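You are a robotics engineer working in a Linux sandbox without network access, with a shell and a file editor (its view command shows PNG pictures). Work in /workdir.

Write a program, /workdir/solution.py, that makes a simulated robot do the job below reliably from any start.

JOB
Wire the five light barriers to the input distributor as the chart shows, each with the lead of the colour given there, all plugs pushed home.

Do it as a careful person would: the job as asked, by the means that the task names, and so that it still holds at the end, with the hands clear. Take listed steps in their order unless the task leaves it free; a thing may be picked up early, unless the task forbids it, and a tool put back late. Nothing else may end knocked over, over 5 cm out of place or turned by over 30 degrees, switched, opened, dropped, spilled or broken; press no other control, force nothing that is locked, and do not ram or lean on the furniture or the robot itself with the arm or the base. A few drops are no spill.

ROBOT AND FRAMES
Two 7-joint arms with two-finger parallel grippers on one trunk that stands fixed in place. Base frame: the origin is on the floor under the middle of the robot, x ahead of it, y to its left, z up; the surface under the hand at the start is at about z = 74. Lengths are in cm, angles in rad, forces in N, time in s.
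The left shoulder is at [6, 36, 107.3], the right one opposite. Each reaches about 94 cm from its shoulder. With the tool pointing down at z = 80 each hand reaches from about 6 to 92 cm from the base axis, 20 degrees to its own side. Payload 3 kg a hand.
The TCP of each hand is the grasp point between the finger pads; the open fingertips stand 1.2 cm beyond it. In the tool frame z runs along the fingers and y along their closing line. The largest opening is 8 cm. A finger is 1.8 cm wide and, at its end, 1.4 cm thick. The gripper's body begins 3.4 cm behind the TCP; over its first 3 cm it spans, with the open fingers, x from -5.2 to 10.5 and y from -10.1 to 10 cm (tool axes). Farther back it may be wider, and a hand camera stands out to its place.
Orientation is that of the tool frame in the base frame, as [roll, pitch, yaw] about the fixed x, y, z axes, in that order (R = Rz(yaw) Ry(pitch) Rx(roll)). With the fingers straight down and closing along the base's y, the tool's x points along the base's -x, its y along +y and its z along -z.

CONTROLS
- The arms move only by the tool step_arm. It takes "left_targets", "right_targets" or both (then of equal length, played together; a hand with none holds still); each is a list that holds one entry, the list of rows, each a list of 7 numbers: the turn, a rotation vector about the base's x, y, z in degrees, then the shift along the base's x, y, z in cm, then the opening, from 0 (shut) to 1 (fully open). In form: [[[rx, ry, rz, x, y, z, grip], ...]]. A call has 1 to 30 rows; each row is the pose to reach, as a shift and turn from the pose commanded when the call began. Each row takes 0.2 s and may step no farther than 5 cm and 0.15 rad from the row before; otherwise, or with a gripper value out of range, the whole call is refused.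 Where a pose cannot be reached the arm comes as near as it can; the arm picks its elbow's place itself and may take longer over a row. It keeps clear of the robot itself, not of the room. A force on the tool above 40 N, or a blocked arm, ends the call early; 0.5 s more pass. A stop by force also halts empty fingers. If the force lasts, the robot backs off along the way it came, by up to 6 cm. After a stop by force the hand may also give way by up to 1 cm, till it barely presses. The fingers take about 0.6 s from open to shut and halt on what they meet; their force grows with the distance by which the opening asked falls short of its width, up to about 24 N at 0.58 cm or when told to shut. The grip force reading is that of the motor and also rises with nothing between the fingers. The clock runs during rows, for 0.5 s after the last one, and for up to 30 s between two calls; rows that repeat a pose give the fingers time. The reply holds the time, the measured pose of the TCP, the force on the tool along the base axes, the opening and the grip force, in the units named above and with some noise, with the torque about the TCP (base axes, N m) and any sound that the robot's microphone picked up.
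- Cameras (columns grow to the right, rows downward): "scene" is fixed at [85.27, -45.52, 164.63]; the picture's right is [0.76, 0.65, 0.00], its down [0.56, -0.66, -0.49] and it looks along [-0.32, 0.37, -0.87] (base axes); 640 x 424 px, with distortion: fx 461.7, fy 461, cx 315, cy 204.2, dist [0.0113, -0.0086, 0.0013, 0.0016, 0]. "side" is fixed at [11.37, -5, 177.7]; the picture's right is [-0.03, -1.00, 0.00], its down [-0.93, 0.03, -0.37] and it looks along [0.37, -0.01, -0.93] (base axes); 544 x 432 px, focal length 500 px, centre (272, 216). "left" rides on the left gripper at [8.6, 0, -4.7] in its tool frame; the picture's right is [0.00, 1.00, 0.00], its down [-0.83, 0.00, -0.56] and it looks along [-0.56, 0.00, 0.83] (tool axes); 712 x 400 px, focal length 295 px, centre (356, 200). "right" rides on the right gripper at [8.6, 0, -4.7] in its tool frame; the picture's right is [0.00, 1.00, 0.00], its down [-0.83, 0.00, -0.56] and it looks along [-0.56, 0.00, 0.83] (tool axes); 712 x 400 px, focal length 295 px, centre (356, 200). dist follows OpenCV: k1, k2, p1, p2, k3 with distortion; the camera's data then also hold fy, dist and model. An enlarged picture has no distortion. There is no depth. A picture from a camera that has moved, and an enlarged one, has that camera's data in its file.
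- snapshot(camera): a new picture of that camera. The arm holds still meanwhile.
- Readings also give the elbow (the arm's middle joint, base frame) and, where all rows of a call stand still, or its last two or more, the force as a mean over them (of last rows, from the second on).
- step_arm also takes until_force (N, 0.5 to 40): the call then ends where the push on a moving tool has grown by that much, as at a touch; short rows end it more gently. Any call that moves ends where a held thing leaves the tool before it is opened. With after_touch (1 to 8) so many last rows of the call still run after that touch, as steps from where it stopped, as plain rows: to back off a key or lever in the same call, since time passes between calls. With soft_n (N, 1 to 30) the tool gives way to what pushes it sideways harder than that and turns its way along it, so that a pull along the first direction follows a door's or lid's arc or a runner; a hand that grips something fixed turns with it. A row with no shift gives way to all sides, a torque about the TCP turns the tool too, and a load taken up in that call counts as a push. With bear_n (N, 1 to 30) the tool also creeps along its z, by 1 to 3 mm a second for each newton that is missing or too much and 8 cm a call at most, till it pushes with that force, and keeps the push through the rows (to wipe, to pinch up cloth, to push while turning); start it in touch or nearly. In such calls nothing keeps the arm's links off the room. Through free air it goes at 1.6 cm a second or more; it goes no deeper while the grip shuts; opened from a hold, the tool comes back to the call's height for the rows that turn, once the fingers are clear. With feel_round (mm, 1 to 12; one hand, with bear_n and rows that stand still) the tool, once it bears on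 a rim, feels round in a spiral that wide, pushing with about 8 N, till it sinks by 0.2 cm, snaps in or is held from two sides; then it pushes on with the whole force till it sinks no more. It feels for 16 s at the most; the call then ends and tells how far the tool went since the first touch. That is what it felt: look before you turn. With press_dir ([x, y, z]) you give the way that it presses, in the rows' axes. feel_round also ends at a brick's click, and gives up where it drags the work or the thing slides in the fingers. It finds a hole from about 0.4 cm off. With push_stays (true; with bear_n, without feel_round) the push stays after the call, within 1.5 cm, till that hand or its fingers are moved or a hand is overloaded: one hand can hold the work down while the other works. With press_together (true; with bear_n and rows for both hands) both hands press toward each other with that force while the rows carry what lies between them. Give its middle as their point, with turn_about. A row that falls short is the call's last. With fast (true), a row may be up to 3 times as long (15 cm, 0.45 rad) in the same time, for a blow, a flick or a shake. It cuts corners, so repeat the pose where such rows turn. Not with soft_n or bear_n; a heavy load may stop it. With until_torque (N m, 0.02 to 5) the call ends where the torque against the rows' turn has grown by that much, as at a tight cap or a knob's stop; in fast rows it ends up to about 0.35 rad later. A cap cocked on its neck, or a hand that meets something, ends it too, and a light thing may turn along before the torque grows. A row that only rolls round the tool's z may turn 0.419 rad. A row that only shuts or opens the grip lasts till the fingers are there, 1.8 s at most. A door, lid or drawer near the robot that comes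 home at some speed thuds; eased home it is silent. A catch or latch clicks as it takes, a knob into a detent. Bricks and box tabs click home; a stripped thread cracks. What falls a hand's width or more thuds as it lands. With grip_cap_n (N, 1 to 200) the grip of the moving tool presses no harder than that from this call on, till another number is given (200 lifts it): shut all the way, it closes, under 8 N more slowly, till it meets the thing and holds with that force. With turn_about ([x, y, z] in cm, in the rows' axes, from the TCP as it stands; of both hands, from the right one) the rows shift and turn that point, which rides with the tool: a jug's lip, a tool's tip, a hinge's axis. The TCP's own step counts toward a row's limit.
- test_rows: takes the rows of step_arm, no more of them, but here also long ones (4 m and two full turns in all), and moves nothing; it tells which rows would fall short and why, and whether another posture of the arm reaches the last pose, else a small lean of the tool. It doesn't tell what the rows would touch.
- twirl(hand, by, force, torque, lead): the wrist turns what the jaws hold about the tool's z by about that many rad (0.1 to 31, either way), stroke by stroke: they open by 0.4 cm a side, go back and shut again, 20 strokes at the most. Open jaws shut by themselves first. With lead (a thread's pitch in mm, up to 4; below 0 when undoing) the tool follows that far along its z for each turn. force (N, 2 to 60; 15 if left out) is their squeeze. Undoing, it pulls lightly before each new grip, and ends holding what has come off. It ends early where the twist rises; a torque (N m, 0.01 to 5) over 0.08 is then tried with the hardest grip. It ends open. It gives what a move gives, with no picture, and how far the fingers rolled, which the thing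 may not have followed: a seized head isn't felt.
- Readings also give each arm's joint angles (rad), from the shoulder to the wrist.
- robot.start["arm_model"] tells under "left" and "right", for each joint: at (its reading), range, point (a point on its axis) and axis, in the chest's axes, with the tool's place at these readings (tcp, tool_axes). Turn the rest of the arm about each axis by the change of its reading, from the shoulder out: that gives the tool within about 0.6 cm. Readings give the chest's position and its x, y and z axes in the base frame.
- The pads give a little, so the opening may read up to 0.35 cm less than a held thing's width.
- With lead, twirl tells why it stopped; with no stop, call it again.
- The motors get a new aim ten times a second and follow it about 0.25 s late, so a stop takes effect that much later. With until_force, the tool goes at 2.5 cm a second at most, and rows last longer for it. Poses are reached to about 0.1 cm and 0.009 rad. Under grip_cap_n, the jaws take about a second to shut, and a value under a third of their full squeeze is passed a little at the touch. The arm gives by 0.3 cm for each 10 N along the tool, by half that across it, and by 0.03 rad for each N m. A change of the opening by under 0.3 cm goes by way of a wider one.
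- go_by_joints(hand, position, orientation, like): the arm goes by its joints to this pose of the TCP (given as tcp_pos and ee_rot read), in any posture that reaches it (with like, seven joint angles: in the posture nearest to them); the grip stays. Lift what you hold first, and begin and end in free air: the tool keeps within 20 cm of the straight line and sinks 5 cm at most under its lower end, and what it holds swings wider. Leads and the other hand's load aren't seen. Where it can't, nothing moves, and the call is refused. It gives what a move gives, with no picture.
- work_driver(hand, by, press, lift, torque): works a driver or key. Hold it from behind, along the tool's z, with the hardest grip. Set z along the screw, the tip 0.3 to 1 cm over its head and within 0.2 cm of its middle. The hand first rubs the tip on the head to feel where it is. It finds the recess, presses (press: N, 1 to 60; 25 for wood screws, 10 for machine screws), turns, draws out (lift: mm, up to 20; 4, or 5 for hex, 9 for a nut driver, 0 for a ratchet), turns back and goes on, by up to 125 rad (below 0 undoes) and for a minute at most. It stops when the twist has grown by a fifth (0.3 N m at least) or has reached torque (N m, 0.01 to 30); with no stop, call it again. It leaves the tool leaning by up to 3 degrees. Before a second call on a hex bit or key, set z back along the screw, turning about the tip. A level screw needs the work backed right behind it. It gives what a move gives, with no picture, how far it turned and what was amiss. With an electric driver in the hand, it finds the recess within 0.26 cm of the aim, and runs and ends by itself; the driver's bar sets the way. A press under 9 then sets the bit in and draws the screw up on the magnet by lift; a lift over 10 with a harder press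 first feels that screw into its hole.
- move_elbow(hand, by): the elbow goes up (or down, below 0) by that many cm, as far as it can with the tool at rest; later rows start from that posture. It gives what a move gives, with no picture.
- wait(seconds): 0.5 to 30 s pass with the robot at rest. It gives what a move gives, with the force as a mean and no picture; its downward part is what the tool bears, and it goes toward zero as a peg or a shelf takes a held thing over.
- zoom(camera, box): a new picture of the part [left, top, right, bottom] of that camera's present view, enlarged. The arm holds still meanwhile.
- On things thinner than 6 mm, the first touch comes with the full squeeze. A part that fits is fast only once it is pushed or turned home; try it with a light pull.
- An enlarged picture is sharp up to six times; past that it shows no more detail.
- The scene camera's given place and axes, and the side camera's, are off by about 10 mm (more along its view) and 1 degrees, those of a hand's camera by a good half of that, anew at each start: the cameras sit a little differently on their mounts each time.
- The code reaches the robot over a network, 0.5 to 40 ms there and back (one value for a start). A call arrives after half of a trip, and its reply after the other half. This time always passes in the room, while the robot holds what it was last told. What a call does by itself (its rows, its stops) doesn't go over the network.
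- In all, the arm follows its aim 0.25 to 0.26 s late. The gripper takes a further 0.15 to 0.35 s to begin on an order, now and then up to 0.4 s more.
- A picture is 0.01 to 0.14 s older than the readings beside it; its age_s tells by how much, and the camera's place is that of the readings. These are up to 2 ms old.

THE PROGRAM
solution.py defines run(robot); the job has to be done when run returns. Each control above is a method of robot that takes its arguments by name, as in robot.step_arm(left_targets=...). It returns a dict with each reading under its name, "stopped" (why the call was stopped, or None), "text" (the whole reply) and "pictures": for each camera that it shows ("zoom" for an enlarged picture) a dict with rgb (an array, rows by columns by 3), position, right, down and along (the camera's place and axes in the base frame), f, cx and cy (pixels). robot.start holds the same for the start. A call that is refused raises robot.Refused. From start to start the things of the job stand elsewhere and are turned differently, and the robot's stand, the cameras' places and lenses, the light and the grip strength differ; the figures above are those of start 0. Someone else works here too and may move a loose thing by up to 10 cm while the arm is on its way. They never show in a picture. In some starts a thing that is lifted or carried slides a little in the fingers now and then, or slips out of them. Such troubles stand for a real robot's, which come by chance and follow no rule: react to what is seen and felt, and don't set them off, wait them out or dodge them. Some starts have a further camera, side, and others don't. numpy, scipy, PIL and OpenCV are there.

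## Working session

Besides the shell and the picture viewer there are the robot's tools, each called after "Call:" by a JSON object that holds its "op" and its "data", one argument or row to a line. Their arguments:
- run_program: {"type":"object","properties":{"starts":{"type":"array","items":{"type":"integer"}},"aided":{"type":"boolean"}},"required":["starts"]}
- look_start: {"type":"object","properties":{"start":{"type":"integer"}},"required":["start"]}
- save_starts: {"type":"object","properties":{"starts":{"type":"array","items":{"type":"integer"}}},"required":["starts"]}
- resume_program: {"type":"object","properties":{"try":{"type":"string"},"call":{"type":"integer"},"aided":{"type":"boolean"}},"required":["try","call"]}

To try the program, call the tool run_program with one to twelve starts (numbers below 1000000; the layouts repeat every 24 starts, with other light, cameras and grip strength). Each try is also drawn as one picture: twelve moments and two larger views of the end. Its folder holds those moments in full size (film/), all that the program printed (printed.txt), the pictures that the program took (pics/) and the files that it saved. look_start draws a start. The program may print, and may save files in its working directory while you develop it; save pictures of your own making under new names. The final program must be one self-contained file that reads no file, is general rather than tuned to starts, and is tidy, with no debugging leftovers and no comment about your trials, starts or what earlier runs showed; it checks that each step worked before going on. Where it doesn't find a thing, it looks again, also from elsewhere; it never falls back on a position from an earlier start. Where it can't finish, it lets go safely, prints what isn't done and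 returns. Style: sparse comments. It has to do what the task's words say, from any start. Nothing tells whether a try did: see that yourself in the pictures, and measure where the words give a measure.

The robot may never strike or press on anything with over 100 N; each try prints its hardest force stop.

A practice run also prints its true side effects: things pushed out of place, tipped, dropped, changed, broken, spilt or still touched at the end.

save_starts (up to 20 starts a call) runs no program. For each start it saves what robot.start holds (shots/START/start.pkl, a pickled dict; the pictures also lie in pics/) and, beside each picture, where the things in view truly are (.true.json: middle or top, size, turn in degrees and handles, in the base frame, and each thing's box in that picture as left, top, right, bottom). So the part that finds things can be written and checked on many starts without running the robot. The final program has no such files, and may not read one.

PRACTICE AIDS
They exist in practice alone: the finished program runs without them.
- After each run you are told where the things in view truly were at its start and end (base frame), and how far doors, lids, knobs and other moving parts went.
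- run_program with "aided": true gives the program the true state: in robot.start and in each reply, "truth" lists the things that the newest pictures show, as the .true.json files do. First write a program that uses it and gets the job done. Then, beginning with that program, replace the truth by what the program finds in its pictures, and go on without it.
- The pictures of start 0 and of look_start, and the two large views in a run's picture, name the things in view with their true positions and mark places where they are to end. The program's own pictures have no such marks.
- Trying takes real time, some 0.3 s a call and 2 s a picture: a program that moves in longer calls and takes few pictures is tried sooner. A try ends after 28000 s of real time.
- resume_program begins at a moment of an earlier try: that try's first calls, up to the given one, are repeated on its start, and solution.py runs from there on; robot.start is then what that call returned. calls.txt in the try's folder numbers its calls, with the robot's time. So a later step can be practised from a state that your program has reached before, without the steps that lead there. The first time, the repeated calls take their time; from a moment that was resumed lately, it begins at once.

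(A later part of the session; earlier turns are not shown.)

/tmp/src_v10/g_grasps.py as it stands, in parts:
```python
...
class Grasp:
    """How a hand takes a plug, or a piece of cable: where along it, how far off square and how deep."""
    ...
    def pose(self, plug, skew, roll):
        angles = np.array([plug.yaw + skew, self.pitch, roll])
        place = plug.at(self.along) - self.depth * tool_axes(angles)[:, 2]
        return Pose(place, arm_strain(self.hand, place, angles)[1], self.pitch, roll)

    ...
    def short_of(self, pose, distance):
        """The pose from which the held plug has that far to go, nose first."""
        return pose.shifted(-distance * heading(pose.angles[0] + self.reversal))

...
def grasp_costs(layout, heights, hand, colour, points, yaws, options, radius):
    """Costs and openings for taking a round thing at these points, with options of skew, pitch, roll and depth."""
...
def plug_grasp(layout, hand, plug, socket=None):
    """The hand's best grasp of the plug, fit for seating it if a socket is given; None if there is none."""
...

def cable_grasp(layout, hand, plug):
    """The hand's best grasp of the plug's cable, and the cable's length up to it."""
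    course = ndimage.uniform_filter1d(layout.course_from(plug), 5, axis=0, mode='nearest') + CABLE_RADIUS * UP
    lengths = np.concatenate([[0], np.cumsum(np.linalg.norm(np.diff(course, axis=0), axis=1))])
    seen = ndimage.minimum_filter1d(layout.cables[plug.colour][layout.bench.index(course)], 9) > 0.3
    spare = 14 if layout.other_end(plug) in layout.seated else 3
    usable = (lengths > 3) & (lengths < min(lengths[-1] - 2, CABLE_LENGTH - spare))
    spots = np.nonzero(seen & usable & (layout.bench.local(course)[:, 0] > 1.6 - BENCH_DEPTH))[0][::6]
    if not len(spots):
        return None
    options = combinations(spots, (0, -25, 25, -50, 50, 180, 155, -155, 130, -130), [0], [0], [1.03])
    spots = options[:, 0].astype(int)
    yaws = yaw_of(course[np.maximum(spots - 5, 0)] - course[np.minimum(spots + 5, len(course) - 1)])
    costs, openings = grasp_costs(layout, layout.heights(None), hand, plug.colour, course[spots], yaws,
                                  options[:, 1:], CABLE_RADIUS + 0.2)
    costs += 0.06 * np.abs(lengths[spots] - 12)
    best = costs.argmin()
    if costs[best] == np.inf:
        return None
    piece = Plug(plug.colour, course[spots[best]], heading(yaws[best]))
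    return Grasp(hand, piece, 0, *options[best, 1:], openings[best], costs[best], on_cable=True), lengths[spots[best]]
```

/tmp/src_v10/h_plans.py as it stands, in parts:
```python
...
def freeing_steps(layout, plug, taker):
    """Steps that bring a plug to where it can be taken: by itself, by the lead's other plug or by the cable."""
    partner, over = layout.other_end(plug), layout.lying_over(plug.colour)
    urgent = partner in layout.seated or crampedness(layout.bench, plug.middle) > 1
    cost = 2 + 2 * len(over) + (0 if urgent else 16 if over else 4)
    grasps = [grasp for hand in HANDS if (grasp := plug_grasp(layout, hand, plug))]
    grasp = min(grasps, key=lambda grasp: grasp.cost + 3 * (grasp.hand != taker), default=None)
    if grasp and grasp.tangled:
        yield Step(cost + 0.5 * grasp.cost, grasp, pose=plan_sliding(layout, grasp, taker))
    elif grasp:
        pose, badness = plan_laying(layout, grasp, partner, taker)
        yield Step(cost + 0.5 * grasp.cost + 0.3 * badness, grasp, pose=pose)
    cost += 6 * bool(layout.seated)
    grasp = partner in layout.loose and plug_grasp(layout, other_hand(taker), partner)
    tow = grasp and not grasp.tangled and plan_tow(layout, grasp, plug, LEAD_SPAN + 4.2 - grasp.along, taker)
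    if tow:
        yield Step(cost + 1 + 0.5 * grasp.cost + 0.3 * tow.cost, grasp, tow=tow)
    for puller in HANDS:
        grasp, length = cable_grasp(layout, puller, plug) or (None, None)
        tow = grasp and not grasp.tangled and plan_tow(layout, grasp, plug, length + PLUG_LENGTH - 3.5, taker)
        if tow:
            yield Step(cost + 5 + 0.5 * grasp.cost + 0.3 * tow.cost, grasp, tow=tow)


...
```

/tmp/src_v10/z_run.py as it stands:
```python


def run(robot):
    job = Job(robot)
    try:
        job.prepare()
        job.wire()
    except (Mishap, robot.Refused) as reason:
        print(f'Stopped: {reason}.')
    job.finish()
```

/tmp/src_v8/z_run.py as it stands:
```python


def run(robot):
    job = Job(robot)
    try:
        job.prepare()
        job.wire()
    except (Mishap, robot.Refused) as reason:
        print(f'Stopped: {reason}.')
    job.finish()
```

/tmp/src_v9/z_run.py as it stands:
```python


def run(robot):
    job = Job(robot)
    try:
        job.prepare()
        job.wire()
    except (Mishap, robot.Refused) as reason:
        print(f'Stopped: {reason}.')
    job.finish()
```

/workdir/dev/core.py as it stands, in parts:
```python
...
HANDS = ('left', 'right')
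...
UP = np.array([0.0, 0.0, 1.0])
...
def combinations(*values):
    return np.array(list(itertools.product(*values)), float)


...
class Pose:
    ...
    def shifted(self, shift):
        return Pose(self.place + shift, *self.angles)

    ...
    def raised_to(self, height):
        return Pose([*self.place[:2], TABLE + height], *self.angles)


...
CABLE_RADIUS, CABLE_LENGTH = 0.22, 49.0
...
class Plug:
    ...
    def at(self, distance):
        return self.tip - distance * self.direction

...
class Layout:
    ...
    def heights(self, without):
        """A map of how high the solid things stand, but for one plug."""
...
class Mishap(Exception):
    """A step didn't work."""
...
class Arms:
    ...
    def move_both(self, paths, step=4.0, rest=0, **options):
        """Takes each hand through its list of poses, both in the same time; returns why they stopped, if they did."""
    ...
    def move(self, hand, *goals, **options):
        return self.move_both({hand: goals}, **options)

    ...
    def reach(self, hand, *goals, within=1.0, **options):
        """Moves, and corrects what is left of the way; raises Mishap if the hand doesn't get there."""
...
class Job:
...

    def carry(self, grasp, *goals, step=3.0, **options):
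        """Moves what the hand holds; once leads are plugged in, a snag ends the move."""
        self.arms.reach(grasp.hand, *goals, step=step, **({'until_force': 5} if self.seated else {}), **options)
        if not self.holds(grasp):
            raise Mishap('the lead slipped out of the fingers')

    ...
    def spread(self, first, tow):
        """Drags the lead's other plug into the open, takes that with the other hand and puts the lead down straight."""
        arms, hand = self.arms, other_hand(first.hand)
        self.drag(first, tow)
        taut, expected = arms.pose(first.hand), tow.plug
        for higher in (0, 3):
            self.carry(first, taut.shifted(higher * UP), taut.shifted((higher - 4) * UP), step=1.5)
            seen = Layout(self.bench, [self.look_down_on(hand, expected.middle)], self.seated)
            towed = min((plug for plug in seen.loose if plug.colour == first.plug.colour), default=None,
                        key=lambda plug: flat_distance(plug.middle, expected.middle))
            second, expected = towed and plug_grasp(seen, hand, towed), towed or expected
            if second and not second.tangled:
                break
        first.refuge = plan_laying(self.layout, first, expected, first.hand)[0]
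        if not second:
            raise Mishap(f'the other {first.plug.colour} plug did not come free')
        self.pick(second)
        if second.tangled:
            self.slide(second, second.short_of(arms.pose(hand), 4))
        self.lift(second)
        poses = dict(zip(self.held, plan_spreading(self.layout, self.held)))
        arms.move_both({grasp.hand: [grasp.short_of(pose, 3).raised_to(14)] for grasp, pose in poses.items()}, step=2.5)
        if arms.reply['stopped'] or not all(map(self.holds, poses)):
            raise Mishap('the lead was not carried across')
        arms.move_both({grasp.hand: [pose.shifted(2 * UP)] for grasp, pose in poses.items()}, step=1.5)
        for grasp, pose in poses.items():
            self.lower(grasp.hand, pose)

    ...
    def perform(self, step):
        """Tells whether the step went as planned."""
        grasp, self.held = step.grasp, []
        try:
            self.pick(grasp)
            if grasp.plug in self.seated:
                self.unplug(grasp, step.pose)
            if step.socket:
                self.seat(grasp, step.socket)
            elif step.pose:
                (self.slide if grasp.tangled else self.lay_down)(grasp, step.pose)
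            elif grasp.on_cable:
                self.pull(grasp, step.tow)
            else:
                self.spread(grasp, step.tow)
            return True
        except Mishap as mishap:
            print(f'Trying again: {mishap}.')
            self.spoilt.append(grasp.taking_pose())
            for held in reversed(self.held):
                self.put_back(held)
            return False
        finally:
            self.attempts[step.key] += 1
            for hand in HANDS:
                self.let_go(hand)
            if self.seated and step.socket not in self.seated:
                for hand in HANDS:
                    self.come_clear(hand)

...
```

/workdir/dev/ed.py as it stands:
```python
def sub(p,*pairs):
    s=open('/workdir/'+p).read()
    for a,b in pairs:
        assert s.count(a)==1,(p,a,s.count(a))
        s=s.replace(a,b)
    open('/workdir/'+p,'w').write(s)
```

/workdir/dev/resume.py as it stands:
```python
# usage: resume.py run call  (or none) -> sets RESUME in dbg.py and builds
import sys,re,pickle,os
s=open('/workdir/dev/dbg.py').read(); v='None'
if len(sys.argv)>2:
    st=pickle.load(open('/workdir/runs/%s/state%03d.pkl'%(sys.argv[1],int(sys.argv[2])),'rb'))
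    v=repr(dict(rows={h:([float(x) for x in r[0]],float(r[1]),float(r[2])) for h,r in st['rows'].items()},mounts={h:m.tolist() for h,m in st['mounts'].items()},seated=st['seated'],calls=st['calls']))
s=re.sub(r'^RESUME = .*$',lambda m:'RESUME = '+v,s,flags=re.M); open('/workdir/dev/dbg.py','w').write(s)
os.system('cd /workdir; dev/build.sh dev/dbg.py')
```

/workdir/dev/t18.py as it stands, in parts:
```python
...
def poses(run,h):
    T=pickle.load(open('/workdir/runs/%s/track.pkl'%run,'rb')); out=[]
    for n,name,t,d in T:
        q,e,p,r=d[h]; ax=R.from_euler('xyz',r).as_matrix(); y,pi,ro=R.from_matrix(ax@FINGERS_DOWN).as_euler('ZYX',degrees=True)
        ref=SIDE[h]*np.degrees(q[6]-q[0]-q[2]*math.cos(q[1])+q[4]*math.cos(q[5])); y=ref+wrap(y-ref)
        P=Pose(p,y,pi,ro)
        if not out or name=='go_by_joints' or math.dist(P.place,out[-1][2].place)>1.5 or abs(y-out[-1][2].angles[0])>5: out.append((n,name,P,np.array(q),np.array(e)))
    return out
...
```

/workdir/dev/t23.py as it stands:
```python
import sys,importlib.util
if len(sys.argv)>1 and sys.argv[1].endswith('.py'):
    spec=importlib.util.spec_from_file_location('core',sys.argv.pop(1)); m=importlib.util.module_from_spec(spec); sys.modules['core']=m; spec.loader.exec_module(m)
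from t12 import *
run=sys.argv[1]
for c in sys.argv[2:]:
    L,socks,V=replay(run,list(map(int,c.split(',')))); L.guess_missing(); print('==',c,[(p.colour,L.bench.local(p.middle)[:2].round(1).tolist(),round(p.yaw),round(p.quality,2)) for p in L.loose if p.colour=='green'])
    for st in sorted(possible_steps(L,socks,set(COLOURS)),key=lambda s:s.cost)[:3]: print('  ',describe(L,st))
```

```bash
cd /workdir/dev; grep -ln "def carry" ../src/*; python3 - <<'E'
from ed import sub
import glob
sub('src/g_grasps.py',
("""def cable_grasp(layout, hand, plug):
""","""def tail_grasp(layout, hand, plug):
    \"\"\"The hand's best grasp of the cable just behind the plug, by which to slide that out; None if there is none.\"\"\"
    if plug in layout.unseen:
        return None
    options = combinations((7.2, 7.8, 8.4), (0, -20, 20, -40, 40), (0, -12, -20), (0, -6, 6), (0.62, 0.72, 0.82))
    points = plug.at(options[:, :1])
    costs, openings = grasp_costs(layout, layout.heights(plug), hand, plug.colour, points, plug.yaw, options[:, 1:],
                                  CABLE_RADIUS + 0.3)
    costs += 0.7 * (options[:, 0] - 7.2) + 3.5 * (options[:, 4] - 0.62)
    best = costs.argmin()
    if costs[best] == np.inf:
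        return None
    return Grasp(hand, plug, *options[best], openings[best], costs[best], on_cable=True)


def cable_grasp(layout, hand, plug):
"""))
sub('src/h_plans.py',
("""    grasps = [grasp for hand in HANDS if (grasp := plug_grasp(layout, hand, plug))]
    grasp = min(grasps, key=lambda grasp: grasp.cost + 3 * (grasp.hand != taker), default=None)
    if grasp and grasp.tangled:
""","""    grasps = [grasp for hand in HANDS if (grasp := plug_grasp(layout, hand, plug))]
    if not grasps and layout.seated:
        grasps = [grasp for hand in HANDS if (grasp := tail_grasp(layout, hand, plug))]
    grasp = min(grasps, key=lambda grasp: grasp.cost + 3 * (grasp.hand != taker), default=None)
    if grasp and (grasp.tangled or grasp.on_cable):
"""))
f=[p for p in glob.glob('/workdir/src/*.py') if 'def carry' in open(p).read()][0].replace('/workdir/','')
sub(f,
("""    def carry(self, grasp, *goals, step=3.0, **options):
        \"\"\"Moves what the hand holds; once leads are plugged in, a snag ends the move.\"\"\"
        self.arms.reach(grasp.hand, *goals, step=step, **({'until_force': 5} if self.seated else {}), **options)
""","""    def caution(self):
        \"\"\"Once leads are plugged in, a snag ends a move.\"\"\"
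        return {'until_force': 5} if self.seated else {}

    def carry(self, grasp, *goals, step=3.0, **options):
        self.arms.reach(grasp.hand, *goals, step=step, **self.caution(), **options)
"""),
("""        arms.move_both({grasp.hand: [grasp.short_of(pose, 3).raised_to(14)] for grasp, pose in poses.items()}, step=2.5)
        if arms.reply['stopped'] or not all(map(self.holds, poses)):
            raise Mishap('the lead was not carried across')
        arms.move_both({grasp.hand: [pose.shifted(2 * UP)] for grasp, pose in poses.items()}, step=1.5)
""","""        across = {grasp.hand: [grasp.short_of(pose, 3).raised_to(14)] for grasp, pose in poses.items()}
        down = {grasp.hand: [pose.shifted(2 * UP)] for grasp, pose in poses.items()}
        for paths, step in ((across, 2.5), (down, 1.5)):
            if arms.move_both(paths, step=step, **self.caution()) or not all(map(self.holds, poses)):
                raise Mishap('the lead was not carried across')
"""),
("""(self.slide if grasp.tangled else self.lay_down)""","""(self.slide if grasp.tangled or grasp.on_cable else self.lay_down)"""))
E
python3 resume.py 037_start139 349; python3 t23.py 037_start139 351,352,355 378,379 405,406 453,454 562,563,566 619,620,623 1405,1406; awk '$1>=275 && $1<=352 {printf "%s %s %s | ",$1,$2,substr($4,1,4)}' ../runs/037_start139/calls.txt
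```

```text
../src/p_job.py
== 351,352,355 [('green', [-3.6, -14.9], 14, 0.62)]
   8.0 green/right/lay (-4 -15 1) s7.2 k0 p0 r0 d0.62 c0.0 to (-13 -11 1) 14
   19.1 black/left/seat (-14 25 1) s3.7 k0 p-9 r0 d0.68 c4.4
   21.4 black/right/seat (-15 -21 1) s3.0 k0 p-5 r0 d0.68 c0.7
== 378,379 [('green', [-3.7, -14.9], 15, 0.63)]
   8.0 green/right/lay (-4 -15 1) s7.2 k0 p0 r0 d0.62 c0.0 to (-14 -10 1) 15
   18.5 yellow/right/seat (-12 -19 1) s3.4 k32 p0 r0 d0.68 c1.5
   19.3 black/right/seat (-16 -21 1) s3.7 k0 p0 r0 d0.68 c0.1
== 405,406 [('green', [-3.7, -14.9], 13, 0.63)]
   6.0 green/right/lay (-4 -15 1) s7.2 k0 p0 r0 d0.62 c0.0 to (-10 -17 1) 13
   16.6 yellow/right/seat (-12 -19 1) s3.7 k0 p0 r4 d0.68 c0.2
   19.6 green/left/pull (-18 8 0) s0.0 k0 p0 r0 d1.03 c4.3 tow (-14 6 7)>(-24 24 7) rest (-12 2 1)
== 453,454 [('green', [-3.6, -14.8], 15, 0.61)]
   4.0 green/right/lay (-4 -15 1) s7.2 k0 p0 r0 d0.62 c0.0 to (-15 -23 1) 15
   14.9 red/right/spread (-24 -37 1) s3.5 k0 p0 r0 d0.68 c0.1 tow (-16 -25 28)>(-16 -36 28) rest (-16 4 1)
   17.3 red/left/lay (-16 13 1) s4.3 k-20 p0 r0 d0.96 c22.6 to (-13 9 2) 82
== 562,563,566 [('green', [-4.4, -14.5], -32, 0.88)]
   9.8 green/right/lay (-4 -14 1) s8.4 k0 p0 r6 d0.72 c15.6 to (-16 -15 2) -32
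   21.8 black/right/lay (-2 -14 4) s3.7 k0 p0 r0 d0.60 c0.0 to (-10 -34 1) -83
== 619,620,623 [('green', [-3.7, -15.5], -8, 0.64)]
   9.4 green/right/lay (-4 -16 1) s7.2 k0 p0 r6 d0.72 c14.8 to (-13 -15 2) -8
   16.1 green/left/pull (-18 10 0) s0.0 k0 p0 r0 d1.03 c4.8 tow (-14 4 9)>(-24 22 9) rest (-12 1 1)
   19.1 green/right/pull (-18 10 0) s0.0 k180 p0 r0 d1.03 c4.8 tow (-17 4 13)>(-20 8 13) rest (-7 -10 1)
== 1405,1406 [('green', [-3.7, -16.5], -6, 0.64)]
   9.4 green/right/lay (-4 -16 1) s7.2 k0 p0 r6 d0.72 c14.7 to (-12 -16 2) -6
275 454.1 snap | 276 457.9 step | 277 458.6 step | 278 458.6 snap | 279 464.8 step | 280 465.5 step | 281 465.5 snap | 282 466.5 step | 283 467.3 step | 284 468.0 step | 285 468.7 step | 286 471.4 step | 287 472.7 step | 288 476.6 step | 289 484.6 step | 290 492.5 step | 291 494.8 step | 292 497.7 step | 293 498.4 step | 294 498.4 snap | 295 504.2 step | 296 505.3 step | 297 506.0 step | 298 506.0 snap | 299 510.1 step | 300 510.8 step | 301 511.9 step | 302 512.8 step | 303 513.5 step | 304 514.3 step | 305 515.0 step | 306 517.7 step | 307 518.8 step | 308 519.5 step | 309 521.8 step | 310 522.9 step | 311 525.3 step | 312 527.2 step | 313 531.0 step | 314 533.6 step | 315 534.5 step | 316 535.4 step | 317 536.1 step | 318 538.6 step | 319 543.5 step | 320 546.4 step | 321 547.5 step | 322 549.0 step | 323 552.0 step | 324 552.7 step | 325 557.5 step | 326 560.9 step | 327 561.6 step | 328 562.4 step | 329 563.1 step | 330 565.8 step | 331 566.9 step | 332 568.4 step | 333 569.1 step | 334 576.9 step | 335 580.6 step | 336 580.6 snap | 337 580.6 snap | 338 580.7 zoom | 339 580.8 zoom | 340 582.0 step | 341 582.0 snap | 342 582.0 snap | 343 582.1 zoom | 344 582.2 zoom | 345 583.5 step | 346 583.6 snap | 347 583.6 snap | 348 583.7 zoom | 349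 583.8 zoom | 350 586.3 step | 351 586.3 snap | 352 586.3 snap | 
```

```bash
cd /workdir; ls; ls runs | tail -5; cat dev/build.sh; wc -l solution.py
```

```text
dev
pics
runs
shots
solution.py
src
start0
view
037_start143
037_start144
037_start145
037_start146
037_start147
#!/bin/bash
cd /workdir; cat src/[a-y]_*.py > dev/core.py
if [ -n "$1" ]; then cat dev/core.py "$@" > solution.py; else cat dev/core.py src/z_run.py > solution.py; fi
python3 -m py_compile solution.py && rm -rf __pycache__
1924 solution.py
```

Call:
{"op": "resume_program", "data": {
  "try": "037_start139",
  "call": 349
}}

```text
start 139: the program ran to its end; ended at 1022 s after 246 calls; force stops 1, the hardest at 57 N; side effects: none; picture: runs/038_start139/film.png
truly, at the start (base frame, cm): yellow lead middle [62.7, -15.4, 74.4]; yellow plug middle [64.0, 12.0, 74.7], turned -18.0 degrees; yellow plug middle [61.9, -42.9, 74.7], turned 170.0 degrees; green lead middle [76.4, -7.2, 74.3]; green plug middle [74.3, 20.4, 74.7], turned 4.0 degrees; green plug middle [78.2, -34.8, 74.7], turned -176.0 degrees; blue lead middle [60.1, 0.7, 74.3]; blue plug middle [61.5, 28.2, 74.7], turned 0.0 degrees; blue plug middle [54.4, -26.3, 74.7], turned 159.0 degrees; red lead middle [63.0, -17.2, 74.3]; red plug middle [67.1, 10.0, 74.7], turned -2.0 degrees; red plug middle [55.9, -43.9, 74.7], turned 163.0 degrees; black lead middle [57.2, -7.4, 74.3]; black plug middle [56.7, 20.1, 74.7], turned 1.0 degrees; black plug middle [61.9, -33.6, 74.9], turned -179.0 degrees
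truly, at the end (base frame, cm): yellow lead middle [66.4, 2.0, 76.0]; yellow plug middle [78.6, 19.0, 78.2], turned -90.0 degrees; yellow plug middle [78.6, -14.2, 78.2], turned -90.0 degrees; green lead middle [67.8, -2.8, 76.0]; green plug middle [78.6, 13.9, 78.2], turned -88.0 degrees; green plug middle [78.6, -22.6, 78.2], turned -92.0 degrees; blue lead middle [65.4, 1.2, 76.1]; blue plug middle [78.6, 9.0, 78.2], turned 90.0 degrees; blue plug middle [78.6, -10.0, 78.2], turned 90.0 degrees; red lead middle [66.6, -13.0, 76.0]; red plug middle [78.6, 4.0, 78.2], turned 95.0 degrees; red plug middle [78.6, -26.8, 78.2], turned 90.0 degrees; black lead middle [66.4, -4.7, 76.5]; black plug middle [78.6, -1.0, 78.2], turned 90.0 degrees; black plug middle [78.6, -18.4, 78.2], turned 90.0 degrees
green>lay green>lay green>lay | seats 7 pushes 7 rakes 0 leant 0
Trying again: the fingers did not close on the lead.
Trying again: the fingers did not close on the lead.
All ten plugs are home.
```

```bash
cd /workdir/dev; python3 resume.py; cd ..; dev/build.sh; grep -nE "Dbg|pickle|open\(|RESUME|truth" solution.py; awk 'length>120' solution.py | wc -l; wc -l solution.py; cp solution.py /tmp/solution_final_v11.py; rm -rf /tmp/src_v11; cp -r src /tmp/src_v11; diff /tmp/solution_final_v10.py solution.py
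```

```text
0
1802 solution.py
861a862,876
> def tail_grasp(layout, hand, plug):
>     """The hand's best grasp of the cable just behind the plug, by which to slide that out; None if there is none."""
>     if plug in layout.unseen:
>         return None
>     options = combinations((7.2, 7.8, 8.4), (0, -20, 20, -40, 40), (0, -12, -20), (0, -6, 6), (0.62, 0.72, 0.82))
>     points = plug.at(options[:, :1])
>     costs, openings = grasp_costs(layout, layout.heights(plug), hand, plug.colour, points, plug.yaw, options[:, 1:],
>                                   CABLE_RADIUS + 0.3)
>     costs += 0.7 * (options[:, 0] - 7.2) + 3.5 * (options[:, 4] - 0.62)
>     best = costs.argmin()
>     if costs[best] == np.inf:
>         return None
>     return Grasp(hand, plug, *options[best], openings[best], costs[best], on_cable=True)
> 
> 
1112a1128,1129
>     if not grasps and layout.seated:
>         grasps = [grasp for hand in HANDS if (grasp := tail_grasp(layout, hand, plug))]
1114c1131
<     if grasp and grasp.tangled:
---
>     if grasp and (grasp.tangled or grasp.on_cable):
1472a1490,1493
>     def caution(self):
>         """Once leads are plugged in, a snag ends a move."""
>         return {'until_force': 5} if self.seated else {}
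> 
1474,1475c1495
<         """Moves what the hand holds; once leads are plugged in, a snag ends the move."""
<         self.arms.reach(grasp.hand, *goals, step=step, **({'until_force': 5} if self.seated else {}), **options)
---
>         self.arms.reach(grasp.hand, *goals, step=step, **self.caution(), **options)
1599,1602c1619,1623
<         arms.move_both({grasp.hand: [grasp.short_of(pose, 3).raised_to(14)] for grasp, pose in poses.items()}, step=2.5)
<         if arms.reply['stopped'] or not all(map(self.holds, poses)):
<             raise Mishap('the lead was not carried across')
<         arms.move_both({grasp.hand: [pose.shifted(2 * UP)] for grasp, pose in poses.items()}, step=1.5)
---
>         across = {grasp.hand: [grasp.short_of(pose, 3).raised_to(14)] for grasp, pose in poses.items()}
>         down = {grasp.hand: [pose.shifted(2 * UP)] for grasp, pose in poses.items()}
>         for paths, step in ((across, 2.5), (down, 1.5)):
>             if arms.move_both(paths, step=step, **self.caution()) or not all(map(self.holds, poses)):
>                 raise Mishap('the lead was not carried across')
1677c1698
<                 (self.slide if grasp.tangled else self.lay_down)(grasp, step.pose)
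---
>                 (self.slide if grasp.tangled or grasp.on_cable else self.lay_down)(grasp, step.pose)
```

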